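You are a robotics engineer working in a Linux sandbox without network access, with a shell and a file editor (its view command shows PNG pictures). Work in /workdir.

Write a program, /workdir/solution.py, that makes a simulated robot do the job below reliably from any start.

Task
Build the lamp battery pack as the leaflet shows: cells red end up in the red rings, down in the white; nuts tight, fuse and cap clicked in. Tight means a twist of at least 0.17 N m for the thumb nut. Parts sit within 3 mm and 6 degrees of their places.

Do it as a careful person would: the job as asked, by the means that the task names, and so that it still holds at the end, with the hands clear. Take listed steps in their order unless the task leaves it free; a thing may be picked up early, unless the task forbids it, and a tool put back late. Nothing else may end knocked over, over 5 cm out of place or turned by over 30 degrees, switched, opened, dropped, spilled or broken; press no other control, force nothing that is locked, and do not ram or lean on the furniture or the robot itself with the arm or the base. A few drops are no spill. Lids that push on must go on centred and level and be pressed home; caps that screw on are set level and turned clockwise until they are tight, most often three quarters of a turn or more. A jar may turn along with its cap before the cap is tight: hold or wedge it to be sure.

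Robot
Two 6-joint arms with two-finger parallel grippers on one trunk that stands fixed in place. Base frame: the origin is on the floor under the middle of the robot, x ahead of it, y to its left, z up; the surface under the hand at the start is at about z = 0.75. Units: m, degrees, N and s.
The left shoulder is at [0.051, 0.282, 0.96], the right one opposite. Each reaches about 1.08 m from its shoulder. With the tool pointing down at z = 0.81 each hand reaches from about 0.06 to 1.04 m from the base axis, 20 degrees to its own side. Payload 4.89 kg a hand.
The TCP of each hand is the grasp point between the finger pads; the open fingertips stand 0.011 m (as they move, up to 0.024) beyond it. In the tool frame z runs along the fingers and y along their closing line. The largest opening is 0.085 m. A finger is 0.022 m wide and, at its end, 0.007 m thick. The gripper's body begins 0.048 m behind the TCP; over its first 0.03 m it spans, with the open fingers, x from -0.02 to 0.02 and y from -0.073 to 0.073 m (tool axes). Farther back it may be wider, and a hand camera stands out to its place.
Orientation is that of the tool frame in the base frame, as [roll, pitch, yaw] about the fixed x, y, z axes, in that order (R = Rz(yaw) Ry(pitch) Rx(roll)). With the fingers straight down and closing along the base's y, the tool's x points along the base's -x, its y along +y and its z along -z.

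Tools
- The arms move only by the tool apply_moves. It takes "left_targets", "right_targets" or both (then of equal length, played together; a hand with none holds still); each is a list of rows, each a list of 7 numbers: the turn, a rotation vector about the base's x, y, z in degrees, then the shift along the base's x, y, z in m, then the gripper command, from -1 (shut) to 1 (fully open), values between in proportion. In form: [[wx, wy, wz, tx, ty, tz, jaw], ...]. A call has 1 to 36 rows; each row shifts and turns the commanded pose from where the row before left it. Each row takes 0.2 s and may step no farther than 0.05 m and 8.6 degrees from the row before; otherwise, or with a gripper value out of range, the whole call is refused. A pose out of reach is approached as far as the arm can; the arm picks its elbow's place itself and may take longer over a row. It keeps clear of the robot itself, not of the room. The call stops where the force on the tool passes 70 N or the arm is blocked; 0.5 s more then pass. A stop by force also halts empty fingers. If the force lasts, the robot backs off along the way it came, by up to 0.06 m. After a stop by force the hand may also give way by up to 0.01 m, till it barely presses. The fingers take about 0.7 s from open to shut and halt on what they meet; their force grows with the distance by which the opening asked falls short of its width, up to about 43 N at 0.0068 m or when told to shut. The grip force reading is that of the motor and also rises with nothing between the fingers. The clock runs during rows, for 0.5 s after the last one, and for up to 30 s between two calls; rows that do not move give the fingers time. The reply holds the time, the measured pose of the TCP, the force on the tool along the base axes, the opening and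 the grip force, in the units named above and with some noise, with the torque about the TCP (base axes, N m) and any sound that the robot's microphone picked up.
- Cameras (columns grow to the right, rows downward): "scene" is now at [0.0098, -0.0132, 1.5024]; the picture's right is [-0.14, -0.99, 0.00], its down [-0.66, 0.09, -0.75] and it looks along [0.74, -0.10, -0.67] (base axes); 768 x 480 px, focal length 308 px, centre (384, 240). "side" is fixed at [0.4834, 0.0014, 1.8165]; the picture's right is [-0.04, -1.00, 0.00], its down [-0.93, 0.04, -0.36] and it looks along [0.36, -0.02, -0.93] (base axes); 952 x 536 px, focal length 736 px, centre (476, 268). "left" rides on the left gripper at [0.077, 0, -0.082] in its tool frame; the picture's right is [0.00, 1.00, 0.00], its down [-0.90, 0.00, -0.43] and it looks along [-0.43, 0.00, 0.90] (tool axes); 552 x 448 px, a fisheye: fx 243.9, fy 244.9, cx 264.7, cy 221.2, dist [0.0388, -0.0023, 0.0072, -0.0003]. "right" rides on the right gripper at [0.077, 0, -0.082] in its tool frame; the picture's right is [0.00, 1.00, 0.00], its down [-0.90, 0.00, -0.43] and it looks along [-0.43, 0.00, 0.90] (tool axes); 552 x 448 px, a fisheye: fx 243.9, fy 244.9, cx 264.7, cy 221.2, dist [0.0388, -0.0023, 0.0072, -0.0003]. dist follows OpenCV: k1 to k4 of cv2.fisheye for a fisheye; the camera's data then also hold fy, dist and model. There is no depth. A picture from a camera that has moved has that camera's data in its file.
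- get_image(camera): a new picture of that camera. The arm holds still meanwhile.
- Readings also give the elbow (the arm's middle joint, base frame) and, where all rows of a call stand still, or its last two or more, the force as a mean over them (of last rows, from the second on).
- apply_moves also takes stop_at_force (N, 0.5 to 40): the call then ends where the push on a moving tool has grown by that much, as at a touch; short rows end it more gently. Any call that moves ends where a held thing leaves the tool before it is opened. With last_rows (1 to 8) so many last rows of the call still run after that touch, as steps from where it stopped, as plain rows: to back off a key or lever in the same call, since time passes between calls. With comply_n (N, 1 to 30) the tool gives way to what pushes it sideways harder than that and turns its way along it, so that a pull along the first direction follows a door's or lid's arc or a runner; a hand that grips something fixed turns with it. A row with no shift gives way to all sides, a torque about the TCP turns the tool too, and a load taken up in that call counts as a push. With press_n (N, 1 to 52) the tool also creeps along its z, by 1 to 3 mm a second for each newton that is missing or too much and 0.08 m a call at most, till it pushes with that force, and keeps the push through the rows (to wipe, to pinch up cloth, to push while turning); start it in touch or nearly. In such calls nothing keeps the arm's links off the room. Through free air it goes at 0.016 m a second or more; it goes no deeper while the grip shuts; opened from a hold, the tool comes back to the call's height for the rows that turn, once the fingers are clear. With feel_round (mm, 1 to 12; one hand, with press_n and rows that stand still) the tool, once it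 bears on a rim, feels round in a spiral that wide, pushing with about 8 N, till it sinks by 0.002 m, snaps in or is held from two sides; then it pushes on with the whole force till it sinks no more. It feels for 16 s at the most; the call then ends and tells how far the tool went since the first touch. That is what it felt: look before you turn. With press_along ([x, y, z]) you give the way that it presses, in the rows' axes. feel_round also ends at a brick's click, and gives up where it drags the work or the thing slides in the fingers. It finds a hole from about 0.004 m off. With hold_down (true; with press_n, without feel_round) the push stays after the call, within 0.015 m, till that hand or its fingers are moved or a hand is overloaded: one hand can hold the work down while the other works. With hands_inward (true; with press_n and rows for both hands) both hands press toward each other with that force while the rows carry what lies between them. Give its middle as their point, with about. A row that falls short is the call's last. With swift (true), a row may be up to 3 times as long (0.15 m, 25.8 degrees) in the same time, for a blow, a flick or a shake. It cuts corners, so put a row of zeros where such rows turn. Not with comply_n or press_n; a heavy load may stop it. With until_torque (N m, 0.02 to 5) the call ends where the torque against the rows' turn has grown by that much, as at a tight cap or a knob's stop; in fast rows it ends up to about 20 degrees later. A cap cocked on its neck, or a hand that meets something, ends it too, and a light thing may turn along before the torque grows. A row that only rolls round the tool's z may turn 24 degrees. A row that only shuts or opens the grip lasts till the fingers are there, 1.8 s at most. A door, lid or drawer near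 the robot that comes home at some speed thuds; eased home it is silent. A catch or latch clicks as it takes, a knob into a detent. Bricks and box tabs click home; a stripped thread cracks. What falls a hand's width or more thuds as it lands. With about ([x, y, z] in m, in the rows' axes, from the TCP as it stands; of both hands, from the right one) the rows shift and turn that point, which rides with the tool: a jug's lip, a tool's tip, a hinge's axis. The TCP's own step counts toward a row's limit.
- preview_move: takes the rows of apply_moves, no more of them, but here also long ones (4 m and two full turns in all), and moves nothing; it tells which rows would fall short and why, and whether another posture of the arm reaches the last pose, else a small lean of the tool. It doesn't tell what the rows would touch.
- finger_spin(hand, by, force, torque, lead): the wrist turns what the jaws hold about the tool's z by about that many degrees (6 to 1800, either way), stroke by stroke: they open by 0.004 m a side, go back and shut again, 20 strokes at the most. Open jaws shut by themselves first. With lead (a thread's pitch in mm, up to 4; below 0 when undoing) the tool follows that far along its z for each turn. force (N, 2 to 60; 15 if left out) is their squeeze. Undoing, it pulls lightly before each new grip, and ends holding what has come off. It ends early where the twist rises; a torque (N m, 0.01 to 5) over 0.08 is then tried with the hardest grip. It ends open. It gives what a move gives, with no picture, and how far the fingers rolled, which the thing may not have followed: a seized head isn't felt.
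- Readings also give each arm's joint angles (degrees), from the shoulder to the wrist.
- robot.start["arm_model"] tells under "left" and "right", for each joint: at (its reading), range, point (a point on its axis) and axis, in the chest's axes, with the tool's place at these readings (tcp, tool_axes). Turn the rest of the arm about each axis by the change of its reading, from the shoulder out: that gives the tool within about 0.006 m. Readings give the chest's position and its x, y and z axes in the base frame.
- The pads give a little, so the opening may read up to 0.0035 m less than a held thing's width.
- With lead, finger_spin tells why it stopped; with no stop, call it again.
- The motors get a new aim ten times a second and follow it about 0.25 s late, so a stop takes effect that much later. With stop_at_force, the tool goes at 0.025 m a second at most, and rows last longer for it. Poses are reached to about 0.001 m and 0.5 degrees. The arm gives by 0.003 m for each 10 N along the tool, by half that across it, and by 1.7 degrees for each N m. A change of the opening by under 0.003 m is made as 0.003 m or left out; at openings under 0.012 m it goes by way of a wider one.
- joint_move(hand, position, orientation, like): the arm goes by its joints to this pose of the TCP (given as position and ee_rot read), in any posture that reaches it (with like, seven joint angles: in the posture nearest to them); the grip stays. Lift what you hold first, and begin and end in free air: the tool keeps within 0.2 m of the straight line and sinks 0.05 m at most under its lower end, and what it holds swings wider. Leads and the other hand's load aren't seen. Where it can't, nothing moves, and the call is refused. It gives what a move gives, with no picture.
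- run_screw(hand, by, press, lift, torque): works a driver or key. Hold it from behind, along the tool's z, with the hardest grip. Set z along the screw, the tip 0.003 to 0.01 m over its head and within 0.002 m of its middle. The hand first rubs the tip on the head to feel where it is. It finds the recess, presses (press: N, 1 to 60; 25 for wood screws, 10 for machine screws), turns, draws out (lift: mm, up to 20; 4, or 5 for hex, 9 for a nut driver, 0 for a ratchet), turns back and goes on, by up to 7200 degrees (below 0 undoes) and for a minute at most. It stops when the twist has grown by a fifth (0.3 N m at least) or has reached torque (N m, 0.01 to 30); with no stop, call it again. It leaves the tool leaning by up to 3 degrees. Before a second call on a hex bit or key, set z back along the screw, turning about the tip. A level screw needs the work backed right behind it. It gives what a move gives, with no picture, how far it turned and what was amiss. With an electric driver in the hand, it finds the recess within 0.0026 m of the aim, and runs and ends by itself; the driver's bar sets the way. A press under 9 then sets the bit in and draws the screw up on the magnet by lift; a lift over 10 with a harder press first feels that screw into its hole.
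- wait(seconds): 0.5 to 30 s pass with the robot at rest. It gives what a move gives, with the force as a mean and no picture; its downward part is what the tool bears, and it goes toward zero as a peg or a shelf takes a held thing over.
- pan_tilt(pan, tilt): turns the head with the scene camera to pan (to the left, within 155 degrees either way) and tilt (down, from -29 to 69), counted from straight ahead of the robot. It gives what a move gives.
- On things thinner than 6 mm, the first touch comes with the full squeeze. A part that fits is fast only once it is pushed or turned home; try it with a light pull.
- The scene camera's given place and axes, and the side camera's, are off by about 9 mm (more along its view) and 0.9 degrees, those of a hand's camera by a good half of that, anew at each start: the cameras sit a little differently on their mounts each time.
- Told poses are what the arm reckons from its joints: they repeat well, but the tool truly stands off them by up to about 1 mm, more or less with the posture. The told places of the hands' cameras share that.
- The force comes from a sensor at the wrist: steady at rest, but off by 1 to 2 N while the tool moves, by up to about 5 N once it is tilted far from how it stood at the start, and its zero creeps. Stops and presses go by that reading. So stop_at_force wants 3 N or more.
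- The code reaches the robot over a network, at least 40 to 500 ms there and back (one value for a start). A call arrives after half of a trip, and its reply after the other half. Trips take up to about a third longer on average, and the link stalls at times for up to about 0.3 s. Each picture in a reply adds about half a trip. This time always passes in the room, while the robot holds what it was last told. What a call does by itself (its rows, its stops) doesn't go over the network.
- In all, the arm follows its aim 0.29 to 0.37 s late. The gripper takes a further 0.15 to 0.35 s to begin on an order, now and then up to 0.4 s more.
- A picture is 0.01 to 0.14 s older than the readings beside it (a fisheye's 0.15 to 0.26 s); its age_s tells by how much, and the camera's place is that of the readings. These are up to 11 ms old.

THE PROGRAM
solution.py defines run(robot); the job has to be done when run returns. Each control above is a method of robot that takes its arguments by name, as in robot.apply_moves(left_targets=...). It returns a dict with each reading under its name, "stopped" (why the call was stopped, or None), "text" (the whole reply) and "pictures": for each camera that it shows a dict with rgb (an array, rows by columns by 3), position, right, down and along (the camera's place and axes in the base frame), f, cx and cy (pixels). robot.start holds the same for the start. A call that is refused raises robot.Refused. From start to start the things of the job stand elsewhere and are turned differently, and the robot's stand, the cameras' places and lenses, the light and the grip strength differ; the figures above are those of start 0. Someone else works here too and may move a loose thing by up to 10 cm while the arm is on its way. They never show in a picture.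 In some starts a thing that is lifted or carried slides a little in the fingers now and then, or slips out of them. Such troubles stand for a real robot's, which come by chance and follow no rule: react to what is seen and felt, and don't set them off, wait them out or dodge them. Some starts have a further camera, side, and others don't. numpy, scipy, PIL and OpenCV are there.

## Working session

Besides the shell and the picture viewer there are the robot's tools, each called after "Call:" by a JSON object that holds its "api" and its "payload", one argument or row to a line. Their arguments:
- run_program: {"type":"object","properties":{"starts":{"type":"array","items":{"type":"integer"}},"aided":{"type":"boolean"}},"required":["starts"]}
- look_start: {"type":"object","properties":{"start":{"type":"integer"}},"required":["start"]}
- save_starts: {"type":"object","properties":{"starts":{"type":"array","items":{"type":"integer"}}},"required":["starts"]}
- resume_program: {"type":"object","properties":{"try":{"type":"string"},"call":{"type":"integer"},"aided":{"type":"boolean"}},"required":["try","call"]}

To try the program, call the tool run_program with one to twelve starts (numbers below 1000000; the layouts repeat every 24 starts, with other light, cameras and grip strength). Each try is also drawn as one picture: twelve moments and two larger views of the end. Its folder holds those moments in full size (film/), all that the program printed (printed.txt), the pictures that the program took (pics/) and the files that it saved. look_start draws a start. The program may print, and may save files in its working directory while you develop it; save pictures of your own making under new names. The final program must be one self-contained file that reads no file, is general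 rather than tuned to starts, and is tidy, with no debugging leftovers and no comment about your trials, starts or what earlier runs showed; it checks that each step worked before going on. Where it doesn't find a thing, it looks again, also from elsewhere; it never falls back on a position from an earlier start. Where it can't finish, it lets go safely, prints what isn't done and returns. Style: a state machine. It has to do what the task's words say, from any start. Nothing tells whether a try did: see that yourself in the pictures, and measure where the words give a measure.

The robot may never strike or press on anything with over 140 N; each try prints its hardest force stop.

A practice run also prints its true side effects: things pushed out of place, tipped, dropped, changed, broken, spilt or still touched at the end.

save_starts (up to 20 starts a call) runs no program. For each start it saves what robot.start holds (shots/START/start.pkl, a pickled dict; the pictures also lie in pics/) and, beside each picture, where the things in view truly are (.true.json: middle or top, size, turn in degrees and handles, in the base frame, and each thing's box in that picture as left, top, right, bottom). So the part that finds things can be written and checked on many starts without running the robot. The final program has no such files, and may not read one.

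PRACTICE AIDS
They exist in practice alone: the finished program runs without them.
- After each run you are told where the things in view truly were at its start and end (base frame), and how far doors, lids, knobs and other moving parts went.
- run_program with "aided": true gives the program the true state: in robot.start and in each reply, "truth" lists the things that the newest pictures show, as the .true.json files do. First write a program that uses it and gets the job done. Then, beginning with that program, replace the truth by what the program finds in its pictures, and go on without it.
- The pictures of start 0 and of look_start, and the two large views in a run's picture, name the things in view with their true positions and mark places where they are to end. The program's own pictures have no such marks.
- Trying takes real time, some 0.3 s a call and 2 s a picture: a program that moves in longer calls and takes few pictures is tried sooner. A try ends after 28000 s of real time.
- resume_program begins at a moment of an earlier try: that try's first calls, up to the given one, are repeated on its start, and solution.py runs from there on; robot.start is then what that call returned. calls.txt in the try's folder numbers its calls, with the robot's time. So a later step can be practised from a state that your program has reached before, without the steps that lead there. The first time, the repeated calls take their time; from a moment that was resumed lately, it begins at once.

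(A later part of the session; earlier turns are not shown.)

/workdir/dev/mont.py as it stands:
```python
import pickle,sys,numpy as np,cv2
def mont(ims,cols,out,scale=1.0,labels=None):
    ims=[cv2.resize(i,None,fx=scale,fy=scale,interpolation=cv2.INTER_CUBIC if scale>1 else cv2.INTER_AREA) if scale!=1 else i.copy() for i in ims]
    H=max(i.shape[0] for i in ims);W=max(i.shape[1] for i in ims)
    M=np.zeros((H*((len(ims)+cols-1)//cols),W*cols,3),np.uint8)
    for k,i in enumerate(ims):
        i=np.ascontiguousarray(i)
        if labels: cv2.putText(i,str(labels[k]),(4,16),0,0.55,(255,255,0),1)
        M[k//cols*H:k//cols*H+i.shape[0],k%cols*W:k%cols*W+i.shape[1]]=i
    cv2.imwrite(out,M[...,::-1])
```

```bash
cd /workdir && cat src/47_find.py src/50_hand.py
```

```text
# --------------------------------------------------------------------------- finding parts

VOXEL = 4 * MM
WHOLE_TABLE = (np.array([-0.42, -0.6, TABLE_LEVEL + 3 * MM]), np.array([0.32, 0.6, 0.085]))
WEIGHTS = {"black": 0.6, "white": 0.15, "steel": 0.6, "": 0.0}


def evidence(part, views, others):
    """How much of the pictures a part explains: a sum over its pixels, and the share of its main paint that is met."""
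    own, total, met = part.solids(), 0.0, []
    for view in views:
        hull = view.project(transform(part.T, part.kind.skin))
        low, high = hull.min(0), hull.max(0)
        step = max(1.0, (high - low).max() / 40)
        pixels = np.mgrid[low[0]:high[0]:step, low[1]:high[1]:step].reshape(2, -1).T
        pixels = pixels[view.frames(pixels)]
        if len(pixels):
            index = cast(own + list(others) + view.gripper(2 * MM), view.eye, view.rays(pixels))[1]
            for k, solid in enumerate(own):
                suits = view.suits(solid.paint, pixels[index == k])
                total += WEIGHTS.get(solid.paint, 1.0) * (2 * suits - 1).sum() * step ** 2
                if k == 0 and len(suits) > 12:
                    met.append(suits.mean())
    return total, np.mean(met or 0)


def climb(score, positions, rotations, shift, lean, rounds=5, brood=360):
    """The pose with the best score, by random steps that shrink from round to round."""
    random = np.random.default_rng(0)
    for scale in 0.6 ** np.arange(rounds):
        parents = np.arange(brood) % len(positions)
        fresh = (np.arange(brood) >= len(positions))[:, None] * scale
        positions = positions[parents] + random.normal(size=(brood, 3)) * shift * fresh
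        rotations = Rotation.from_rotvec(random.normal(size=(brood, 3)) * lean * fresh, True).as_matrix() @ rotations[parents]
        best = np.argsort(-score(positions, rotations))[:12]
        positions, rotations = positions[best], rotations[best]
    return pose(positions[0], rotations[0])


def scattered(cloud, positions, rotations):
    """A cloud of points at each of many poses."""
    return cloud @ rotations.transpose(0, 2, 1) + positions[:, None]


def guesses(kind, centre, views):
    """Poses that fill a kind's paint about a point: standing and lying, flat and askew, either way up."""
    main = kind.main
    cloud = Solid(pose(), main.half, main.round).skin(main.half.max() / 2.5)
    shift = main.half.max() / 4 * np.array([1, 1, 0.6])
    ground = BOARD_LEVEL if (np.abs(centre[:2]) < FIXTURES[1].half[:2] - kind.radius).all() else TABLE_LEVEL

    def score(positions, rotations):
        points = scattered(cloud, positions, rotations).astype(np.float32)
        sunk = np.maximum(ground - points[..., 2].min(1), 0)
        return np.mean([view.suits(main.paint, view.project(points)).mean(1) for view in views], 0) - 30 * sunk

    for attitude in (UPRIGHT, LYING, SIDEWAYS)[:1 + kind.topples * (2 - main.round)]:
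        rotations = np.array([turn(EZ, yaw) @ attitude for yaw in range(0, 180, 15)])
        poses = [climb(score, np.tile(centre, (12, 1)), rotations, shift, (0, 0, 10))]
        if kind.topples:
            poses.append(climb(score, poses[0][None, :3, 3], poses[0][None, :3, :3], shift / 3, 20))
        if kind is FUSE:   # its body is nearly square
            poses.append(pose(poses[0][:3, 3], turn(EZ, 90) @ poses[0][:3, :3]))
        for T, flip in itertools.product(poses, (UPRIGHT, INVERTED)[:1 + kind.topples]):
            yield Part(kind, T @ pose(rotation=flip) @ inverse(main.T))


def refit(part, views, others, shift):
    """Fits a resting part, which counts as flat unless leaning suits the pictures clearly better."""
    flat, askew = Part(part.kind, part.levelled()), Part(part.kind, part.T)
    met = fit(flat, views, others, shift, (0.3, 0.3, 2 * shift)) if part.lean < 20 else 0.0
    part.T = flat.T if part.lean < 20 else part.T
    if met < 0.9:
        leaning = [fit(askew, views, others, shift, 15, reaches) for reaches in ((6, 4), (4, 3, 2))][-1]
        if leaning > met + 0.07:
            part.T, met = askew.T, leaning
    return met


def identify(kinds, centre, views, others):
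    """The part that best accounts for a patch of paint about a point, or None."""
    views = sorted((v for v in views if v.sees(centre[None], others)[0]), key=lambda v: np.linalg.norm(v.eye - centre))[:7]
    verdicts = []
    for kind in kinds if len(views) > 1 else ():
        weighed = [(*evidence(part, views, others), part) for part in guesses(kind, centre, views)]
        parts = [part for _, painted, part in sorted(weighed, key=lambda entry: -entry[0]) if painted > 0.25]
        flat, askew = [p for p in parts if p.lean < 1], [p for p in parts if p.lean >= 1]
        for part in flat[:2 if kind.main.round else 4] + askew[:2]:
            outlined = fit(part, views, others, 6, (0.3, 0.3, 12) if part in flat else 15)
            total, painted = evidence(part, views, others)
            sunk = clearance(part.skin(), FIXTURES[:2]) < -4 * MM or clearance(part.position[None], others) < 0
            if painted * outlined > 0.2 and outlined > 0.35 and total > 0 and not sunk:
                verdicts.append((total * outlined * (1 if part in flat else 0.85) * (1 + 0.03 * part.axis[2]), part))
    if not verdicts:
        return None
    part = max(verdicts, key=lambda verdict: verdict[0])[1]
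    return part if refit(part, views, others, 4) > 0.42 else None


def discover(wanted, views, others, region=WHOLE_TABLE):
    """Finds loose parts in a region. Wanted is a list of kinds, one entry for each part that is looked for."""
    wanted, others, found = list(wanted), list(others), []
    voxels = np.mgrid[tuple(slice(a, b, VOXEL) for a, b in zip(*region))].astype(np.float32)
    shape, voxels = voxels.shape[1:], voxels.reshape(3, -1).T
    paints = list(dict.fromkeys(kind.main.paint for kind in KINDS if kind in wanted))
    votes, framed = np.zeros((len(paints), len(voxels)), np.float32), np.zeros(len(voxels), np.float32)
    for view in views:
        near = np.flatnonzero(np.linalg.norm(voxels - view.eye, axis=1) < 0.45)
        pixels = view.project(voxels[near])
        inside = view.frames(pixels)
        near, (columns, rows) = near[inside], pixels[inside].round().astype(int).T
        framed[near] += 1
        for tally, paint in zip(votes, paints):
            tally[near] += view.tint(paint)[rows, columns] / 255

    for tally, paint in zip(votes, paints):
        likely = np.flatnonzero(tally > np.maximum(1.5, 0.3 * framed))
        likely = likely[np.min([s.distance(voxels[likely]) for s in others], 0) > (5 * MM if paint == "knob" else MM)]
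        if not len(likely):
            continue
        seen = np.array([view.sees(voxels[likely], others) for view in views])
        suits = np.array([view.suits(paint, view.project(voxels[likely])) for view in views])
        filled = np.zeros(len(voxels), np.float32)
        filled[likely] = ramp((suits * seen).sum(0) / (seen.sum(0) + 1), 0.35, 0.85)
        failures = 0
        while failures < 6 and (kinds := [k for k in KINDS if k in wanted and k.main.paint == paint]):
            size = min(kind.main.half.max() for kind in kinds)
            dense = ndimage.gaussian_filter(filled.reshape(shape), 0.4 * size / VOXEL, mode="constant").ravel()
            if filled.max() < 0.2:
                break
            centre = voxels[dense.argmax()].astype(float)
            part = identify(kinds, centre, views, others)
            spent = np.linalg.norm(voxels[likely] - centre, axis=1) < (0.5 if part else 1.3) * size
            if part:
                spent |= np.min([s.distance(voxels[likely]) for s in part.solids()], 0) < 2 * VOXEL
                wanted.remove(part.kind)
                others += part.solids()
                found.append(part)
            failures += part is None
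            filled[likely[spent]] = 0
    return found


def find_leaflet(views, others):
    """The leaflet that leans behind the board, known by its white lower margin over the table; or None."""
    face = LEAFLET.main.T[:3, :3]
    along, up = np.linspace(-0.2, 0.2, 21), np.linspace(0.015, 0.075, 5)
    inner, outer = (np.array([(0, y, 5 * MM + inset) for y in along] + [(0, s * (0.21 - inset), z) for s in (1, -1) for z in up]) @ face.T
                    for inset in (4 * MM, -5 * MM))
    views = [view for view in views if view.eye[0] > -0.12]

    def score(positions, rotations):
        total = 0
        for view, (cloud, sign) in itertools.product(views, ((inner, 1), (outer, -1))):
            pixels = view.project(scattered(cloud, positions, rotations))
            total += sign * (view.suits("white", pixels) * view.frames(pixels)).sum(1)
        return total

    grid = np.array(list(itertools.product(np.arange(0.17, 0.26, 0.012), np.arange(-0.3, 0.3, 0.012), [TABLE_LEVEL])))
    leaflet = Part(LEAFLET, climb(score, grid, np.tile(UPRIGHT, (len(grid), 1, 1)), (0.01, 0.01, 0), (0, 0, 5), 6, 600))
    outlined = fit(leaflet, views, others, (5, 5, 1), (0.1, 3, 2), (8, 5, 3))
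    return leaflet if outlined > 0.25 else None


# --------------------------------------------------------------------------- moving

FINGER_MARGIN, BODY_MARGIN, ARM_MARGIN = 0.4 * MM, 3 * MM, 70 * MM
ROW_SHIFT, ROW_TURN, ROWS_PER_CALL = 0.04, 8.0, 36


class Setback(Exception):
    """A step did not go as planned."""


class Link:
    """The robot and its newest readings."""

    def __init__(self, robot):
        self.robot = robot
        self.readings = robot.start
        self.clicks = 0

    def call(self, control, **arguments):
        try:
            reply = getattr(self.robot, control)(**arguments)
        except self.robot.Refused as refusal:
            raise Setback(f"{control} was refused: {refusal}") from None
        if "left_position" in reply:
            self.readings = reply
            self.clicks += "click" in str(reply.get("heard", ""))
        return reply


def between(A, B, shift=ROW_SHIFT):
    """Poses along the straight way from A (left out) to B."""
    spin = rotation_vector(B[:3, :3] @ A[:3, :3].T)
    way, angle = B[:3, 3] - A[:3, 3], np.linalg.norm(spin)
    count = max(1, math.ceil(max(np.linalg.norm(way) / shift, angle / ROW_TURN)))
    return [pose(A[:3, 3] + way * t, turn(unit(spin), angle * t) @ A[:3, :3]) for t in np.arange(1, count + 1) / count]


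class Hand:
    """One arm with its gripper and camera. Poses are in the jig's frame."""

    def __init__(self, link, side):
        self.link, self.side, self.sign = link, side, SIDES[side]
        self.kinematics = Kinematics(side, link.readings["chest position"])
        self.jig = pose((0.8, 0, TABLE_HEIGHT - TABLE_LEVEL))   # the jig's frame, as this arm reckons it
        self.mount = pose()     # the camera's true frame in its told frame
        self.grey = np.full(3, 110.0)   # the camera's reading of a grey as light as the holder
        self.asked = min(self.opening, FULL_OPENING)
        self.load = None        # the part that is held
        self.grip = None        # its pose in the tool's frame
        self.pinched = 0.0      # the opening at which it was taken

    def reading(self, name):
        return self.link.readings[f"{self.side}_{name}"]

    @property
    def opening(self):
        return self.reading("gripper_width")

    @property
    def told(self):
        return pose(self.reading("position"), Rotation.from_euler("xyz", self.reading("ee_rot"), True).as_matrix())

    @property
    def T(self):
        return inverse(self.jig) @ self.told

    @property
    def shoulder(self):
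        return transform(inverse(self.jig), self.kinematics.base * self.kinematics.mirror)

    def joints(self, T):
        return self.kinematics.solve(self.jig @ T)

    def homeward(self, point):
        """The level direction from a point towards this arm's shoulder."""
        return unit((self.shoulder - point) * (1, 1, 0))

    def room(self, T, opening, solids, load=None):
        """How much room beyond the margins the arm has at a pose; below zero where it has none."""
        q = self.joints(T)
        if q is None:
            return -1.0
        fingers, body = gripper_points(round(opening / MM))
        spine = transform(inverse(self.jig), self.kinematics.forward(q)[1])
        tests = [(transform(T, fingers), FINGER_MARGIN), (transform(T, body), BODY_MARGIN), (spine, ARM_MARGIN)]
        if load is not None:
            tests.append((transform(T, load), 0))
        least = 1.0
        for points, margin in tests:
            least = min(least, clearance(points, solids, margin + 0.03) - margin)
            if least < 0:
                break
        return least

    def follow(self, poses, rest=0, **options):
        """Goes through the poses, a row each, and rests for some rows; returns the last reply."""
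        jaw = 2 * self.asked / FULL_OPENING - 1
        told = [self.told] + [self.jig @ T for T in poses]
        rows = [[*rotation_vector(B[:3, :3] @ A[:3, :3].T), *(B[:3, 3] - A[:3, 3]), jaw] for A, B in zip(told, told[1:])]
        rows = np.array(rows + [[0] * 6 + [jaw]] * rest, float).tolist()
        for first in range(0, len(rows), ROWS_PER_CALL):
            reply = self.link.call("apply_moves", **{f"{self.side}_targets": rows[first:first + ROWS_PER_CALL]}, **options)
            if reply["stopped"]:
                break
        return reply

    def go(self, poses):
        stopped = self.follow(poses, rest=1)["stopped"]
        self.check_load()
        if stopped:
            raise Setback(stopped)

    def set_opening(self, opening):
        self.asked = float(np.clip(opening, 0, FULL_OPENING))
        return self.follow([], rest=1)

    def slide(self, T, shift=0.015):
        """Goes straight to a pose through free air."""
        self.go(between(self.T, T, shift))

    def home_in(self, T):
        """Goes to a pose nearby and makes good what the arm falls short of it."""
        for _ in range(3):
            distance, angle = mismatch(self.T, T)
            if distance > 0.2 * MM or angle > 0.2:
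                self.slide(T)

    def lower(self, T, step=4 * MM, force=5):
        """Goes straight towards a pose until it touches something; returns the height that is then left."""
        self.follow(between(self.T, T, step), stop_at_force=force)
        self.check_load()
        return self.T[2, 3] - T[2, 3]

    def push_down(self, force, rows=6, **options):
        self.follow([], rows, press_n=force, press_along=[0.0, 0.0, -1.0], **options)

    def check_load(self):
        """Keeps the held part's pose up to date, and objects if it has left the fingers."""
        if self.load is not None:
            self.load.T = self.T @ self.grip
            if self.opening < self.pinched - max(MM, 0.2 * self.pinched):
                raise Setback(f"the {self.load.kind.name} has left the {self.side} hand")

    def look(self):
        return View(self, self.link.call("get_image", camera=self.side)["pictures"][self.side])

    def sweep(self, A, B):
        """Poses from A (left out) to B along which all the joints turn evenly."""
        first, last = self.kinematics.joints(self.jig @ A), self.joints(B)
        if first is None or last is None:
            return None
        back, count = inverse(self.jig), math.ceil(np.abs(last - first).max() / ROW_TURN) + 1
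        poses = [A]
        for t in np.arange(1, count + 1) / count:
            poses += between(poses[-1], back @ self.kinematics.forward(first + (last - first) * t)[0])
        return poses[1:]

    def route(self, A, B, opening, solids, load=None):
        """The lowest free way between two poses: up, across and down. None if there is none."""
        floor = max(A[2, 3], B[2, 3])
        for height, slant in itertools.product(floor + np.array([0, 0.02, 0.045, 0.07, 0.1, 0.14]), (0, 0.5, 1.2)):
            ends = [shifted(T, (height - T[2, 3]) * (EZ + slant * self.homeward(T[:3, 3]))) for T in (A, B)]
            across = self.sweep(*ends)
            if across is None:
                continue
            up, down = between(A, ends[0], 0.02), between(ends[1], B, 0.02)
            spare = [min(10 * MM, self.room(T, opening, solids, load) - MM) for T in (A, B)]
            fine = [T for a, b in zip(ends[:1] + across, across) for T in between(a, b, 0.02)]
            if all(self.room(T, opening, solids, load) >= least
                   for leg, least in ((up, spare[0]), (down, spare[1]), (fine, min(spare))) for T in leg):
                return up + up[-1:] + across + across[-1:] + down
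        return None

    def travel(self, T, solids, opening=None):
        """Goes to a pose by a free way, opening or shutting empty fingers as it goes."""
        load = None if self.load is None else transform(self.grip, self.load.kind.skin)
        way = self.route(self.T, T, max(self.opening, opening or 0), solids, load)
        if way is None:
            raise Setback(f"no free way for the {self.side} hand")
        if opening is not None:
            self.asked = opening
        self.go(way + way[-1:])

    def viewpoint(self, point, yaw, tilt, distance, solids):
        """A pose from which the camera sees a point, drawn towards the shoulder as far as need be."""
        R = tool_rotation(yaw, tilt)
        for back in np.arange(0, 0.2, 0.02):
            T = pose(point - distance * R[:, 2] + back * self.homeward(point), R)
            if self.joints(shifted(T, (EZ - self.homeward(point)) * 0.008)) is not None \
                    and self.room(T, FULL_OPENING, solids) > 0.012:
                return T
        return None
```

```bash
cd /workdir && cat src/60_plan.py dev/tail.py dev/off.py
```

```text
# --------------------------------------------------------------------------- planning

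TIP_MARGIN, STEEPEST_TILT = 1.2 * MM, 62
HOVER = 0.045


class Holds:
    """All the ways to pinch a kind of part: the tool's poses in the part's frame, and what each costs."""

    def __init__(self, kind):
        tilts = np.arange(-180, 180, 7.5) if kind.topples else np.arange(-45, 46, 7.5)
        batches = [self.batch(kind, yaw, tilt) for yaw in kind.yaws for tilt in tilts]
        self.rotations, self.widths, self.corners = (np.array([b[k] for b in batches]) for k in range(3))
        self.places, self.costs = (np.concatenate([b[k] for b in batches]) for k in (3, 4))
        self.turn = np.repeat(np.arange(len(batches)), [len(b[4]) for b in batches])
        self.family = 1000 * self.turn + np.round(self.places[:, 2] / (6 * MM)).astype(int)

    @staticmethod
    def batch(kind, yaw, tilt):
        """The holds with one orientation of the tool, the pads shifted over the handle."""
        handle, R = kind.handle, tool_rotation(yaw, tilt)
        span, width = (0, 2 * handle.half[0]) if handle.round else np.abs([level(yaw), 2 * R[:, 1]]) @ handle.half
        step = max(0.6 * MM, handle.half[2] / 22)
        across, along = (np.arange(step / 2 - h, h + 1e-9, step) if h else np.zeros(1) for h in (span, handle.half[2]))
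        x, _, z = (np.array([u * level(yaw) + v * EZ for u in across for v in along]) @ R).T
        xs = np.arange(-(n := int((x.max() + PAD_HALF_WIDTH) / (1.5 * MM))), n + 1) * 1.5 * MM
        zs = np.arange(z.min(), z.max() + 0.012, step)
        beside, behind = xs[:, None] - x, zs[:, None] - z
        within_x, within_z = 1.0 * (np.abs(beside) < PAD_HALF_WIDTH), 1.0 * ((behind > 0) & (behind < 0.036))
        count = within_x @ within_z.T + 1e-9
        contact = count * step if handle.round else np.sqrt(2 * count) * step
        off_centre, depth = np.abs((beside * within_x) @ within_z.T) / count, within_x @ (behind * within_z).T / count
        cost = 3 * ramp(contact, 0.02, 0) + 60 * off_centre + 50 * np.abs(depth - 0.01)
        i, j = np.nonzero(contact > 3.5 * MM)
        reach = fingertip_reach(width)
        places = handle.T[:3, 3] + np.outer(xs[i], R[:, 0]) + np.outer(zs[j] - reach, R[:, 2])
        corners = np.array([(a * PAD_HALF_WIDTH, b * (width / 2 + 0.012), reach) for a in (1, -1) for b in (1, -1)]) @ R.T
        floor = -1 if kind.topples else handle.bounds[0][2] + TIP_MARGIN
        free = places[:, 2] + corners[:, 2].min() > floor
        return R, width, corners, places[free], cost[i, j][free]

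    def costs_at(self, T, floor, tilt_weight):
        """What each hold costs for a part at pose T; infinite where the fingers would meet the floor."""
        up = T[2, :3]
        tilts = np.degrees(np.arccos(np.clip(-self.rotations[:, :, 2] @ up, -1, 1)))
        costs = np.where(tilts < STEEPEST_TILT, tilt_weight * (tilts / 45) ** 2, np.inf)[self.turn]
        lowest = T[2, 3] + self.places @ up + (self.corners @ up).min(1)[self.turn]
        return np.where(lowest > floor + TIP_MARGIN, costs, np.inf)


holds_of = functools.cache(Holds)


@dataclass
class Site:
    """Poses of a part that serve equally, the level of the floor round them and the lift that they call for."""
    poses: list
    floor: float
    rise: float = HOVER

    def by_attitude(self):
        groups = {}
        for T in self.poses:
            groups.setdefault(tuple(np.round(T[2, :3] * 4).astype(int)), []).append(T)
        return groups.values()


@dataclass
class Transfer:
    """One hand takes a part from its start to its goal, a seat or a resting place."""
    cost: float
    hand: Hand
    part: Part
    start: np.ndarray
    goal: np.ndarray
    hold: np.ndarray    # the tool's pose in the part's frame
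    width: float
    seat: Seat = None

    @property
    def opening(self):
        return opening_for(self.width)


def opening_for(width):
    return max(width + 0.01, 0.014)


def stance(hand, tools, opening, solids, rise=HOVER):
    """The cost and the index of the best of some tool poses; the cost is infinite if none will do."""
    ranked, best = [], (np.inf, None)
    for k, T in enumerate(tools):
        q = hand.joints(T)
        if q is not None and hand.joints(shifted(T, rise * EZ - 4 * MM * hand.homeward(T[:3, 3]))) is not None:
            ranked.append((0.4 * (q[5] / 170) ** 2 + 0.3 * ramp(q[2], 35, 12), k))
    for cost, k in sorted(ranked):
        if cost >= best[0]:
            break
        room = hand.room(tools[k], opening, solids)
        if room >= 0:
            best = min(best, (cost + 0.6 * ramp(room, 4 * MM, 0), k))
    return best


class Planner:
    """Finds transfers among the given obstacles. Chance varies its choices after a setback."""

    def __init__(self, hands, obstacles, chance=0.0, seed=0):
        self.hands, self.obstacles, self.chance = hands, obstacles, chance
        self.random = np.random.default_rng(seed)

    def transfer(self, part, start, goal):
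        """The cheapest transfer between two sites, or None."""
        holds, solids = holds_of(part.kind), self.obstacles(part)
        whims = self.chance * self.random.random(len(holds.rotations))[holds.turn]
        options, best = [], None
        for starts in start.by_attitude():
            picking = holds.costs + whims + holds.costs_at(starts[0], start.floor, 0.4)
            for goals in goal.by_attitude() if np.isfinite(picking).any() else ():
                costs = picking + holds.costs_at(goals[0], goal.floor, 1.0)
                usable = np.flatnonzero(np.isfinite(costs))
                usable = usable[np.argsort(costs[usable])]
                firsts = usable[np.unique(holds.family[usable], return_index=True)[1]]
                options += [(costs[k], k, starts, goals) for k in firsts]
        for cost, k, starts, goals in sorted(options, key=lambda option: option[0]):
            hold, width = pose(holds.places[k], holds.rotations[holds.turn[k]]), holds.widths[holds.turn[k]]
            for hand in self.hands:
                total, chosen = cost, []
                for poses, rise in ((starts, start.rise), (goals, goal.rise)):
                    if total < (best.cost - 0.05 if best else np.inf):
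                        extra, index = stance(hand, [T @ hold for T in poses], opening_for(width), solids, rise)
                        total += extra
                        chosen += [poses[index]] if index is not None else []
                if len(chosen) == 2 and (best is None or total < best.cost):
                    best = Transfer(total, hand, part, *chosen, hold, width)
        return best

    def origin(self, part):
        """The site where a part lies."""
        drop = cast(self.obstacles(part), part.position, -EZ[None])[0][0]
        return Site(part.equivalents(), max(TABLE_LEVEL, part.position[2] - drop))

    def resting_places(self, part):
        """Sites on the free table in front of the board, one for each attitude in which the part rests."""
        middle = np.mean([hand.shoulder for hand in self.hands], 0)[1]
        back = FIXTURES[1].bounds[0][0] - max(0.075, part.kind.radius + 0.02)
        solids = self.obstacles(part)[2:]
        spots = [np.array([back - x, middle + y, TABLE_LEVEL]) for x in (0, 0.04) for y in np.arange(-0.2, 0.21, 0.04)]
        spot = max(spots, key=lambda s: clearance(s[None], solids, 0.07 + part.kind.radius) - 0.05 * abs(s[1] - middle) + 0.02 * s[0])
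        for attitude in part.kind.rests:
            place = spot - EZ * (part.kind.skin @ attitude[2]).min()
            yield Site([pose(place, R @ attitude) for R in ALL_TURNS], TABLE_LEVEL)

    def widened(self, part, site):
        """A site together with all that the part's symmetry adds to it."""
        poses = {}
        for T in site.poses:
            poses.update({np.round(S[:3, :3] + 2, 2).tobytes(): S for S in Part(part.kind, T).equivalents()})
        return Site(list(poses.values()), site.floor)

    def direct(self, part, goal):
        return self.transfer(part, self.origin(part), goal)

    def roundabout(self, part, goal):
        """The first leg of the cheapest way to a goal that leads over a resting place, or None."""
        origin, legs = self.origin(part), []
        for rest in self.resting_places(part):
            anyhow = self.widened(part, rest)
            second = self.transfer(part, anyhow, goal)
            if second:
                first, toll = self.transfer(part, origin, self.widened(part, Site([second.start], rest.floor))), 0
                if first is None and np.linalg.norm((part.position - rest.poses[0][:3, 3])[:2]) > 0.03:
                    first, toll = self.transfer(part, origin, anyhow), 3
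                if first:
                    first.cost += second.cost + toll + 1.5 * (first.goal[2, 2] < -0.9)
                    legs.append(first)
        return min(legs, key=lambda leg: leg.cost, default=None)

    def aside(self, part):
        """A transfer to a resting place, or None."""
        legs = [self.direct(part, self.widened(part, rest)) for rest in self.resting_places(part)]
        return min(filter(None, legs), key=lambda leg: leg.cost, default=None)


# ---------------- development hooks (not part of the final program)
import os, pickle, time, traceback, re
_KN={k.name:k for k in KINDS+(HOLDER,)}
_TN={CELL:'battery cell',CIRCUIT:'circuit board',PLATE:'contact plate',COVER:'pack cover',FUSE:'plug fuse',NUT:'thumb nut',CAP:'socket cap',HOLDER:'cell holder'}
class _D: n=0; job=None; state=''; t=0; y0=None; truth=[]; log=None
np.set_printoptions(precision=1,suppress=True,linewidth=200)
def _w(*a): print(*a,file=_D.log,flush=True)
def _mid(p):
    k=p.kind.skin; return transform(p.T,(k.min(0)+k.max(0))/2)
def _err(p):
    L=[t for t in _D.truth if t['name']==_TN[p.kind]]
    if not L or _D.y0 is None: return ''
    c=[np.array(t['centre'])-[0.84,_D.y0,0.788] for t in L]; k=int(np.argmin([np.linalg.norm(x-_mid(p)) for x in c]))
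    return f"err {(_mid(p)-c[k])*1e3} truetilt {L[k]['tilt']} yaw {L[k]['yaw']}"
def _snap(J):
    return dict(hands=[(h.side,h.jig,h.mount,h.grey,h.asked,None if h.load is None else J.loose.index(h.load),h.grip) for h in J.hands],holder=J.holder.T,loose=[(p.kind.name,p.T) for p in J.loose],
      seats=[None if s.part is None else s.part.T for s in J.seats],backdrop=[(s.T,s.half,s.round,s.paint) for s in J.backdrop],state=_D.state,n=_D.n,y0=_D.y0,
      part=J.loose.index(J.transfer.part) if J.transfer and J.transfer.part in J.loose else None)
def _restore(J,S):
    J.holder.T=S['holder']; J.loose=[Part(_KN[n],T) for n,T in S['loose']]; J.backdrop=[Solid(*b) for b in S['backdrop']]; J.uncalibrated=[]
    for h,(_,jig,mount,grey,asked,load,grip) in zip(J.hands,S['hands']):
        h.jig,h.mount,h.grey,h.asked,h.grip=jig,mount,grey,asked,grip; h.load=None if load is None else J.loose[load]
    for s,T in zip(J.seats,S['seats']): s.part=None if T is None else Part(s.kind,T)
_call=Link.call
def _logged(self,control,**k):
    _D.n+=1
    try: r=_call(self,control,**k)
    except Setback as e: _w(_D.n,control,'REFUSED',e); raise
    if r.get('truth') is not None and control=='get_image': _D.truth=r['truth']
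    if control=='get_image': _D.pic=r['pictures'][k['camera']]; return r
    _D.t=r.get('time_s',_D.t); side=k.get('hand') or [x for x in k if x.endswith('_targets')][0][:-8]; h=[h for h in _D.job.hands if h.side==side][0]
    opts={a:b for a,b in k.items() if not a.endswith('_targets') and a!='press_along'}
    extra=[l[:150] for l in r['text'].split('\n') if not re.match(r'(time_s|left_|right_|chest|head|elbow|truth)',l) and l.strip()]
    _w(f"  {_D.n} t{_D.t:.0f} {side[0]} rows{len(k.get(side+'_targets',[]))}",opts or '',h.T[:3,3]*1e3,'F',np.array(h.reading('wrist_force')),f"w{h.opening*1e3:.1f}",extra or '')
    return r
Link.call=_logged
_look=Hand.look
def _looked(self):
    v=_look(self); pic=dict(_D.pic); pic['rgb']=cv2.imencode('.png',pic['rgb'])[1]
    pickle.dump(dict(pic=pic,told=v.tool,w=v.opening,cam=self.side,snap=_snap(_D.job),truth=_D.truth),open(f'v{_D.n:04d}.pkl','wb')); _w(f'  {_D.n} look'); return v
Hand.look=_looked
_fit=fit
def fit(part,*a,**k):
    T=part.T; m=_fit(part,*a,**k)
    if _D.state not in('survey','search','calibrate'): _w(f'      fit {part.kind.name} met {m:.2f}',part.position*1e3,'moved',(part.position-T[:3,3])*1e3,rotation_vector(part.T[:3,:3]@T[:3,:3].T),_err(part))
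    return m
def _wrap(name):
    f=getattr(Job,name)
    def g(self):
        _D.state=name; t=time.process_time()
        if name=='choose': pickle.dump(_snap(self),open(f's{_D.n:04d}.pkl','wb'))
        _w(f'== {name} at call {_D.n} t{_D.t:.0f}')
        try: nxt=f(self)
        except Setback as e: _w('!! SETBACK',e); raise
        if name=='choose' and nxt.__name__=='approach':
            t=self.transfer; _w(f'   PLAN {t.part.kind.name} {t.hand.side}',t.start[:3,3]*1e3,'->',t.goal[:3,3]*1e3,'seat' if t.seat else 'rest',f'cost {t.cost:.1f} tilts',[round(angle_between((T@t.hold)[:3,2],-EZ)) for T in (t.start,t.goal)],'camera',round(heading((t.goal@t.hold)[:3,0])),'hold',t.hold[:3,3]*1e3)
        if name in('survey','search'): _w('   missing',[k.name for k in self.missing])
        return nxt
    g.__name__=name; setattr(Job,name,g)
for _n in 'calibrate survey search choose approach grasp carry set_down insert release press tighten verify recover finish stow inspect'.split():
    if hasattr(Job,_n): _wrap(_n)
def run(robot):
    _D.log=open('dev.log','w'); J=_D.job=Job(robot)
    P=[t for t in robot.start.get('truth',[]) if t['name']=='contact plate']
    if P: _D.y0=P[0]['centre'][1]+0.22
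    if robot.start['time_s']>5:
        S=pickle.load(open(open('/workdir/dev/resume.txt').read().strip(),'rb')); _restore(J,S); _D.n=S['n']; _D.y0=S['y0']; Job.calibrate=Job.choose
    try: J.run()
    except Exception: _w(traceback.format_exc()); print(traceback.format_exc()[-600:])
    _w('cpu',time.process_time())
import sys,time,pickle; sys.path[:0]=['/workdir','/workdir/dev']
from lib import *
from mont import mont
np.set_printoptions(precision=2,suppress=True,linewidth=170)
class OffLink:
    def __init__(s): s.readings={'chest position':[0,0,0.96],'left_gripper_width':0.085,'right_gripper_width':0.085}
def setpose(h,told,w):
    h.link.readings[h.side+'_position']=told[:3,3]; h.link.readings[h.side+'_ee_rot']=Rotation.from_matrix(told[:3,:3]).as_euler('xyz',True); h.link.readings[h.side+'_gripper_width']=w
def views_of(L):
    link=OffLink(); hands={s:Hand(link,s) for s in SIDES}; V=[]
    for l in L:
        h=hands[l['cam']]
        if 'told' in l: setpose(h,l['told'],l['w'])
        else: setpose(h,l['T'][h.side],l['w'][h.side])
        v=View(h,l['pic']); v.tag=l['tag']; V.append(v)
    return hands,V
def overlay(part,view,others=(),reach=2,r=None,scale=4,at=None):
    t=Trace(part,view,others,reach); c=view.project(part.position if at is None else transform(part.T,at))
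    r=r or int(part.kind.radius/np.linalg.norm(part.position-view.eye)*245+8); x,y=np.round(c).astype(int)
    im=cv2.getRectSubPix(view.rgb,(2*r+1,2*r+1),(float(x),float(y))); im=cv2.resize(im,(scale*(2*r+1),)*2,interpolation=cv2.INTER_CUBIC)
    for P,col in ((view.project(transform(part.T,t.points)),(0,0,255)),(t.seen,(255,0,255))):
        for p in P: cv2.circle(im,tuple(np.round(((p-[x-r,y-r]+0.5)*scale-0.5)).astype(int).tolist()),1,col,-1)
    return im
def truthT(t,y0): return np.array(t['centre'])-[0.84,y0,0.788]
```

```bash
cd /workdir && cat src/70_job.py
```

```text
# --------------------------------------------------------------------------- the job

# Viewpoints for the left hand, mirrored for the right: x, y of the point looked at; yaw, tilt, distance.
FIRST_LOOKS = [(0.68, 0.1), (0.74, -0.05), (0.62, 0.25)]
HOLDER_TOUR = [(0, 0, 0, 0, 0.16), (0, 0, 50, 0, 0.12), (0, 0, 110, 0, 0.12), (0, 0, 90, -30, 0.14),
               (0, 0, -45, 25, 0.14), (0, 0, -80, 0, 0.12), (0, 0, -150, 0, 0.12)]
TABLE_TOUR = [(-0.17, 0.1, -40, 0, 0.2), (-0.17, 0.34, 30, 0, 0.2), (0, 0.4, 80, 5, 0.2), (0.04, 0.36, -70, 0, 0.2),
              (0.17, 0.3, 10, 30, 0.2), (0.06, 0.22, 0, 10, 0.2), (0.2, 0.12, -20, 35, 0.2)]
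UNKNOWN_THINGS = box((-430, 170), 1220, (-38, 82))
ANY_LEAFLET = box(20, 1220, (0, 302)).moved(pose((0.185, 0, TABLE_LEVEL), turn(EY, 30)))
NUT_TORQUE, PRESSES = 0.3, (20, 35, 50)
MOST_SETBACKS, MOST_SEARCHES = 10, 3


class Job:
    """The state machine. Each state is a method that returns the next state."""

    def __init__(self, robot):
        self.link = Link(robot)
        self.hands = [Hand(self.link, side) for side in SIDES]
        self.uncalibrated = list(self.hands)
        self.steps = leaflet_steps()
        self.seats = [seat for step in self.steps for seat in step]
        self.holder = Part(HOLDER, pose())
        self.backdrop = [ANY_LEAFLET]
        self.loose, self.views = [], []
        self.transfer = None
        self.last_seen = None       # where a missing part was last known to be
        self.setbacks = self.searches = 0

    def run(self):
        state = self.calibrate
        while state:
            try:
                state = state()
            except Setback as setback:
                print(f"Setback in {state.__name__}: {setback}")
                self.setbacks += 1
                state = self.recover if self.setbacks <= MOST_SETBACKS else self.finish

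    # ---- what is known

    @property
    def fitted(self):
        return [seat.part for seat in self.seats if seat.part]

    @property
    def missing(self):
        known = [part.kind for part in self.loose + self.fitted]
        return [kind for kind in KINDS for _ in range(kind.count - known.count(kind))]

    def obstacles(self, *but):
        parts = [part for part in (self.holder, *self.fitted, *self.loose) if part not in but]
        return FIXTURES + self.backdrop + [solid for part in parts for solid in part.solids()]

    def planner(self, *ignored):
        return Planner(self.hands, lambda part: self.obstacles(part, *ignored), min(1.5, 0.5 * self.setbacks), self.setbacks)

    def lose(self, part):
        self.loose.remove(part)
        self.last_seen = part.position

    def locate_pack(self, view, anchor):
        """Measures the holder or its cover, and moves all of the pack to match."""
        seen = Part(anchor.kind, anchor.T)
        met = fit(seen, [view], self.obstacles(anchor), (1.5, 1.5, 0.7), (0.1, 0.1, 1), (4, 2, 2))
        if met > 0.4:
            change = seen.levelled() @ inverse(anchor.T)
            for part in (self.holder, *self.fitted):
                part.T = change @ part.T
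        return met > 0.4

    def locate_load(self, view):
        """Measures the held part, which may have slid or turned between the pads."""
        hand, others = view.hand, self.obstacles(view.hand.load)
        axes, twist = hand.T[:3, :3], 1.0 if hand.load.kind is COVER else 0.3
        steady, slid = (Part(hand.load.kind, hand.T @ hand.grip) for _ in range(2))
        met = fit(steady, [view], others, (0.6, 0.15, 0.4), (0.3, 0.7, twist), (3, 2), axes)
        wider = [fit(slid, [view], others, (3, 0.15, 3), (0.3, 8, 4 * twist), reaches, axes) for reaches in ((12, 7), (4, 2))][-1]
        if max(met, wider) < 0.35:
            raise Setback(f"the {hand.load.kind.name} is not seen in the fingers")
        hand.load.T = slid.T if wider > met + 0.08 else steady.T
        hand.grip = inverse(hand.T) @ hand.load.T

    # ---- moves that several states share

    def park(self, hand):
        T = inverse(hand.jig) @ pose((0.4, 0.5 * hand.sign, 1.08), tool_rotation(0))
        if mismatch(hand.T, T)[0] > 0.03:
            hand.travel(T, self.obstacles() + self.unknown(hand))

    def unknown(self, hand):
        """A stand-in for parts that may be anywhere, unless the hand is already down among them."""
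        return [UNKNOWN_THINGS] if self.missing and hand.T[2, 3] > 0.11 else []

    def make_way_for(self, hand):
        for other in self.hands:
            if other is not hand:
                self.park(other)

    def tour(self, hand, stops):
        """Pictures from some viewpoints, of which those out of reach are left out."""
        self.make_way_for(hand)
        views = []
        for x, y, yaw, tilt, distance in stops:
            point = np.array([x, y * hand.sign, BOARD_LEVEL if x or y else 0])
            T = hand.viewpoint(point, yaw * hand.sign, tilt, distance, self.obstacles() + [UNKNOWN_THINGS])
            if T is not None:
                if hand.T[2, 3] < 0.11:
                    hand.travel(shifted(hand.T, (0.13 - hand.T[2, 3]) * (EZ + 0.3 * hand.homeward(hand.T[:3, 3]))), self.obstacles())
                hand.travel(T, self.obstacles() + [UNKNOWN_THINGS], FULL_OPENING)
                views.append(hand.look())
        return views

    def goal_pose(self, height):
        """The tool's pose that holds the load at some height above its goal, or above its home in a seat."""
        goal, seat = self.transfer.goal, self.transfer.seat
        if seat:
            goal = min(Part(seat.kind, self.holder.T @ seat.home).equivalents(), key=lambda T: mismatch(T, goal)[1])
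        return shifted(goal, height * EZ) @ inverse(self.transfer.hand.grip)

    def align(self, height):
        """Measures the load and its seat in one picture, and brings the one over the other."""
        hand, seat = self.transfer.hand, self.transfer.seat
        view = hand.look()
        self.locate_load(view)
        for anchor in [part for part in self.fitted if part.kind is COVER] + [self.holder] * (seat.kind is not CAP):
            self.locate_pack(view, anchor)
        if hand.room(self.goal_pose(seat.short), hand.opening, self.obstacles(hand.load)) < -MM:
            raise Setback(f"the {seat.kind.name} can't be fitted as it now lies in the fingers")
        hand.home_in(self.goal_pose(height))

    # ---- the states

    def calibrate(self):
        """Finds the holder with each hand's camera, calibrates the camera on it and looks over that side of the table."""
        hand = self.uncalibrated[0]
        self.make_way_for(hand)
        for x, y in FIRST_LOOKS:
            T = inverse(hand.jig) @ pose((x, y * hand.sign, 0.98), tool_rotation(0, 10))
            hand.travel(T, self.obstacles() + [UNKNOWN_THINGS], FULL_OPENING)
            if find_holder(hand.look()):
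                break
        else:
            raise Setback("the holder is not in sight")
        views = self.tour(hand, [(x, y, yaw + 12 * self.setbacks, *rest) for x, y, yaw, *rest in HOLDER_TOUR])
        if not calibrate(hand, views):
            raise Setback(f"the {hand.side} camera's pictures of the holder disagree")
        self.views += views + self.tour(hand, TABLE_TOUR)
        self.uncalibrated.remove(hand)
        return self.calibrate if self.uncalibrated else self.survey

    def survey(self):
        """Finds the leaflet and all the loose parts in pictures of the whole table."""
        views, self.views, self.loose = self.views, [], []
        if self.backdrop[0] is ANY_LEAFLET and (leaflet := find_leaflet(views, FIXTURES + self.holder.solids())):
            self.backdrop = leaflet.solids()
        self.loose = discover(self.missing, views, self.obstacles())
        return self.choose

    def search(self):
        """Looks for missing parts: first about the place where one was last seen, then everywhere."""
        if self.last_seen is None:
            self.searches += 1
            shift = 0.04 * (self.searches - 2)
            for hand in self.hands:
                stops = [(x + shift, y + shift, yaw + 20 * self.searches, *rest) for x, y, yaw, *rest in TABLE_TOUR]
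                self.views += self.tour(hand, HOLDER_TOUR[::3] + stops)
            return self.survey
        spot, self.last_seen = self.last_seen, None
        hand = min(self.hands, key=lambda hand: np.linalg.norm(hand.shoulder - spot))
        outward, tilt = heading(-hand.homeward(spot)) * hand.sign, 30 * ramp(spot[0], -0.05, 0.2)
        views = self.tour(hand, [(spot[0], spot[1] * hand.sign + 1e-6, outward + yaw, tilt + more, 0.19)
                                 for yaw, more in ((-100, -tilt), (-45, 10), (0, 0), (45, 10), (100, -tilt))])
        self.cross_check(views)
        self.last_seen = None
        region = np.clip([spot - (0.16, 0.16, 1), spot + (0.16, 0.16, 1)], *WHOLE_TABLE)
        self.loose += discover(self.missing, views, self.obstacles(), region)
        return self.choose

    def cross_check(self, views):
        """Strikes out the loose parts that these pictures show to be gone."""
        for part in list(self.loose):
            others = self.obstacles(part)
            near = [v for v in views if np.linalg.norm(v.eye - part.position) < 0.3 and v.sees(part.skin(), others).mean() > 0.5]
            if len(near) > 1 and max(evidence(part, [view], others)[1] for view in near) < 0.15:
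                self.lose(part)

    def choose(self):
        """Plans the next transfer of the leaflet's first unfinished step."""
        seats = next(filter(None, ([seat for seat in step if not seat.part] for step in self.steps)), None)
        if seats is None:
            return self.finish
        if not self.missing:
            self.searches = 0
        elif self.searches < MOST_SEARCHES:
            return self.search
        seat = seats[0]
        homes = [shifted(self.holder.T @ s.home, s.short * EZ) for s in seats]
        goal = Site([T for home in homes for T in Part(seat.kind, home).equivalents()], seat.rim, seat.rise - seat.short)
        parts = sorted((part for part in self.loose if part.kind is seat.kind), key=lambda part: np.linalg.norm(part.position))
        if not parts:
            print(f"No {seat.kind.name} was found.")
            return self.finish
        self.transfer = self.plan(parts, goal)
        if self.transfer is None:
            raise Setback(f"no way to fit a {seat.kind.name}")
        self.transfer.seat = next((s for s, home in zip(seats, homes) if mismatch(home, self.transfer.goal)[0] < MM), None)
        self.transfer.part.T = self.transfer.start
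        return self.approach

    def plan(self, parts, goal):
        """A transfer that brings one of the parts to the goal, or nearer to it, or clears the way for that."""
        planner = self.planner()
        for upset in range(3):   # the parts that need the least turning over come first
            batch = [part for part in parts if round(1 - part.axis @ goal.poses[0][:3, 2]) == upset]
            for way, part in itertools.product((planner.direct, planner.roundabout), batch):
                if transfer := way(part, goal):
                    return transfer
        for part in parts:
            def nearness(other):
                return clearance(np.array([part.position, goal.poses[0][:3, 3]]), other.solids(), 1) - other.kind.radius

            for other in sorted((other for other in self.loose if other is not part), key=nearness)[:3]:
                without = self.planner(other)
                if (without.direct(part, goal) or without.roundabout(part, goal)) and (transfer := planner.aside(other)):
                    return transfer
        return None

    def approach(self):
        """Measures the part from two sides, ending right above it."""
        transfer = self.transfer
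        hand, part, solids = transfer.hand, transfer.part, self.obstacles()
        self.make_way_for(hand)
        hover = shifted(part.T @ transfer.hold, HOVER * EZ)
        rolled = (shifted(hover, up * EZ) @ pose(rotation=turn(EZ, sign * roll))
                  for roll in (85, 60, 40) for up in (0.01, 0.03) for sign in (1, -1))
        views = []
        for T in [*itertools.islice((T for T in rolled if hand.room(T, transfer.opening, solids) > 0.012), 1), hover]:
            hand.travel(T, solids, transfer.opening)
            views.append(hand.look())
        self.cross_check(views)
        if part in self.loose and refit(part, views, self.obstacles(part), 3) < 0.45:
            self.lose(part)
        distance, angle = mismatch(part.T, transfer.start)
        if self.missing and self.searches < MOST_SEARCHES or part not in self.loose or distance > 4 * MM or angle > 6:
            raise Setback(f"things are not where they were round the {part.kind.name}")
        self.views = views
        return self.grasp

    def grasp(self):
        """Lowers the fingers round the part, looks once more, shuts them and lifts it clear."""
        transfer, views, self.views = self.transfer, self.views, []
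        hand, part = transfer.hand, transfer.part
        hand.home_in(shifted(part.T @ transfer.hold, HOVER * EZ))
        left = hand.lower(part.T @ transfer.hold)
        if left > 3 * MM:
            self.lose(part)
            raise Setback(f"the fingers met something on their way down to the {part.kind.name}")
        view = hand.look()
        if fit(Part(part.kind, part.T), [view], self.obstacles(part), 1, 1) < 0.3:
            self.lose(part)
            raise Setback(f"the {part.kind.name} is not between the fingers")
        fit(part, views + [view], self.obstacles(part), 1, (0.3, 0.3, 1) if part.lean < 2 else 2, (3, 2))
        target = part.T @ transfer.hold
        hand.home_in(shifted(target, max(0, hand.T[2, 3] - target[2, 3]) * EZ) if left > MM else target)

        hand.set_opening(0)
        if abs(hand.opening - transfer.width) > min(2.5 * MM, 0.7 * transfer.width):
            hand.set_opening(transfer.opening)
            self.lose(part)
            raise Setback(f"the fingers missed the {part.kind.name}")
        hand.load, hand.pinched, hand.grip = part, hand.opening, squared(part.kind, inverse(hand.T) @ part.T)
        hand.slide(shifted(hand.T, 0.035 * EZ), 8 * MM)
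        return self.carry

    def carry(self):
        hand, seat = self.transfer.hand, self.transfer.seat
        self.locate_load(hand.look())
        hand.travel(self.goal_pose(seat.rise if seat else 0.02), self.obstacles(hand.load))
        return self.insert if seat else self.set_down

    def set_down(self):
        """Lowers the load onto its resting place until the table bears it."""
        hand = self.transfer.hand
        self.locate_load(hand.look())
        hand.home_in(self.goal_pose(8 * MM))
        hand.lower(self.goal_pose(-4 * MM), 1.2 * MM, 3)
        return self.release

    def insert(self):
        """Lowers the load into its seat, feeling for the hole where it comes down on the rim."""
        hand, seat = self.transfer.hand, self.transfer.seat
        self.link.clicks = 0
        depth = seat.short if seat.kind in (FUSE, CAP) else seat.short - 3 * MM
        enough = max(seat.short + 2.5 * MM, 0.6 * seat.lead if seat.kind in (FUSE, CAP) else 0)
        self.align(seat.rise)
        for attempt in range(4):
            hand.lower(self.goal_pose(seat.lead + 5 * MM))
            self.align(seat.lead + 3 * MM)
            left = hand.lower(self.goal_pose(depth), 1.5 * MM) + depth
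            if left > enough:
                hand.push_down(10, feel_round=2 + attempt)
                hand.check_load()
                left = hand.T[2, 3] - self.goal_pose(0)[2, 3]
            if left < enough:
                return self.release
            hand.slide(shifted(hand.T, (seat.lead + 8 * MM - left) * EZ), 5 * MM)
        raise Setback(f"the {seat.kind.name} does not go into its seat")

    def release(self):
        transfer = self.transfer
        hand, part, seat = transfer.hand, transfer.part, transfer.seat
        hand.set_opening(transfer.opening)
        hand.load = None
        if seat:
            self.loose.remove(part)
            seat.part = part
            part.T = shifted(min(Part(part.kind, self.holder.T @ seat.home).equivalents(), key=lambda T: mismatch(T, part.T)[1]), seat.short * EZ)
        hand.slide(shifted(hand.T, 0.03 * EZ), 8 * MM)
        if not seat:
            return self.choose
        return {FUSE: self.press, CAP: self.press, NUT: self.tighten}.get(part.kind, self.verify)

    def come_above(self, tool_sets, opening, part):
        """Brings a hand above one of the tool poses, taken from the earliest set that any hand can reach."""
        for tools, hand in itertools.product(tool_sets, sorted(self.hands, key=lambda hand: hand is not self.transfer.hand)):
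            k = stance(hand, tools, opening, self.obstacles(part), 0.02)[1]
            if k is not None:
                self.make_way_for(hand)
                hand.travel(shifted(tools[k], 0.02 * EZ), self.obstacles(), opening)
                self.transfer.hand = hand
                return hand, tools[k]
        raise Setback(f"no hand reaches the {part.kind.name}")

    def press(self):
        """Presses the fuse or the cap with shut fingertips until it clicks."""
        seat = self.transfer.seat
        top = (self.holder.T @ seat.home)[:3, 3] + seat.kind.skin[:, 2].max() * EZ
        tool_sets = ([pose(top + aside * R[:, 0] - fingertip_reach(0) * R[:, 2], R)
                      for R in (tool_rotation(yaw, tilt) for yaw in range(0, 360, 30))]
                     for tilt in (0, 8, 16) for aside in (0, 6 * MM, -6 * MM))
        hand, T = self.come_above(tool_sets, 0.0, seat.part)
        hand.home_in(shifted(T, 0.015 * EZ))
        hand.lower(shifted(T, -3 * MM * EZ), 2 * MM)
        for force in PRESSES:
            hand.push_down(force)
            if self.link.clicks:
                break
        hand.slide(shifted(hand.T, 0.035 * EZ), 8 * MM)
        seat.part.T = shifted(seat.part.T, -seat.short * EZ)
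        return self.verify

    def tighten(self):
        """Spins a nut down its stud until it is tight."""
        seat = self.transfer.seat
        width = 2 * NUT.main.half[0]
        tcp = seat.part.position + (fingertip_reach(width) - 4 * MM) * EZ
        hand, T = self.come_above([[pose(tcp, tool_rotation(yaw)) for yaw in range(0, 360, 30)]], opening_for(width), seat.part)
        hand.lower(T)
        hand.home_in(T)
        for _ in range(4):
            reply = self.link.call("finger_spin", hand=hand.side, by=1800, torque=NUT_TORQUE, lead=1.0)
            if reply["stopped"]:
                break
        hand.asked = hand.opening
        hand.slide(shifted(hand.T, 0.03 * EZ), 8 * MM)
        seat.part.T = shifted(seat.part.T, -seat.short * EZ)
        return self.verify

    def verify(self):
        """Checks in a picture that the part is in its seat."""
        hand, seat = self.transfer.hand, self.transfer.seat
        view = hand.look()
        seen = Part(seat.kind, seat.part.T)
        met = fit(seen, [view], self.obstacles(seat.part), 1.5, 1.5)
        if met < 0.3 or mismatch(seen.T, seat.part.T)[0] > 3 * MM:
            self.last_seen, seat.part = seat.part.position, None
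            raise Setback(f"the {seat.kind.name} is not in its seat")
        print(f"Fitted: {seat.kind.name}")
        self.setbacks = 0
        return self.choose

    def recover(self):
        """Frees the hands after a setback."""
        if self.uncalibrated:
            return self.calibrate
        for hand in self.hands:
            if hand.load is not None:
                return self.finish
        return self.choose

    def finish(self):
        for hand in self.hands:
            try:
                self.park(hand)
            except Setback as setback:
                print(f"The {hand.side} hand stays where it is: {setback}")
        undone = [seat.kind.name for seat in self.seats if not seat.part]
        print("Not fitted: " + ", ".join(undone) if undone else "The pack is complete.")


def squared(kind, grip):
    """A part's pose in the tool's frame once the shutting pads have centred and squared its handle."""
    closing = grip[1, :3] * (1, 1, 0)
    closing = unit(closing if kind.handle.round else closing.round())
    grip = pose(rotation=swing(grip[:3, :3] @ closing, EY)) @ grip
    return shifted(grip, -transform(grip, kind.handle.T[:3, 3])[1] * EY)


def run(robot):
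    Job(robot).run()
```

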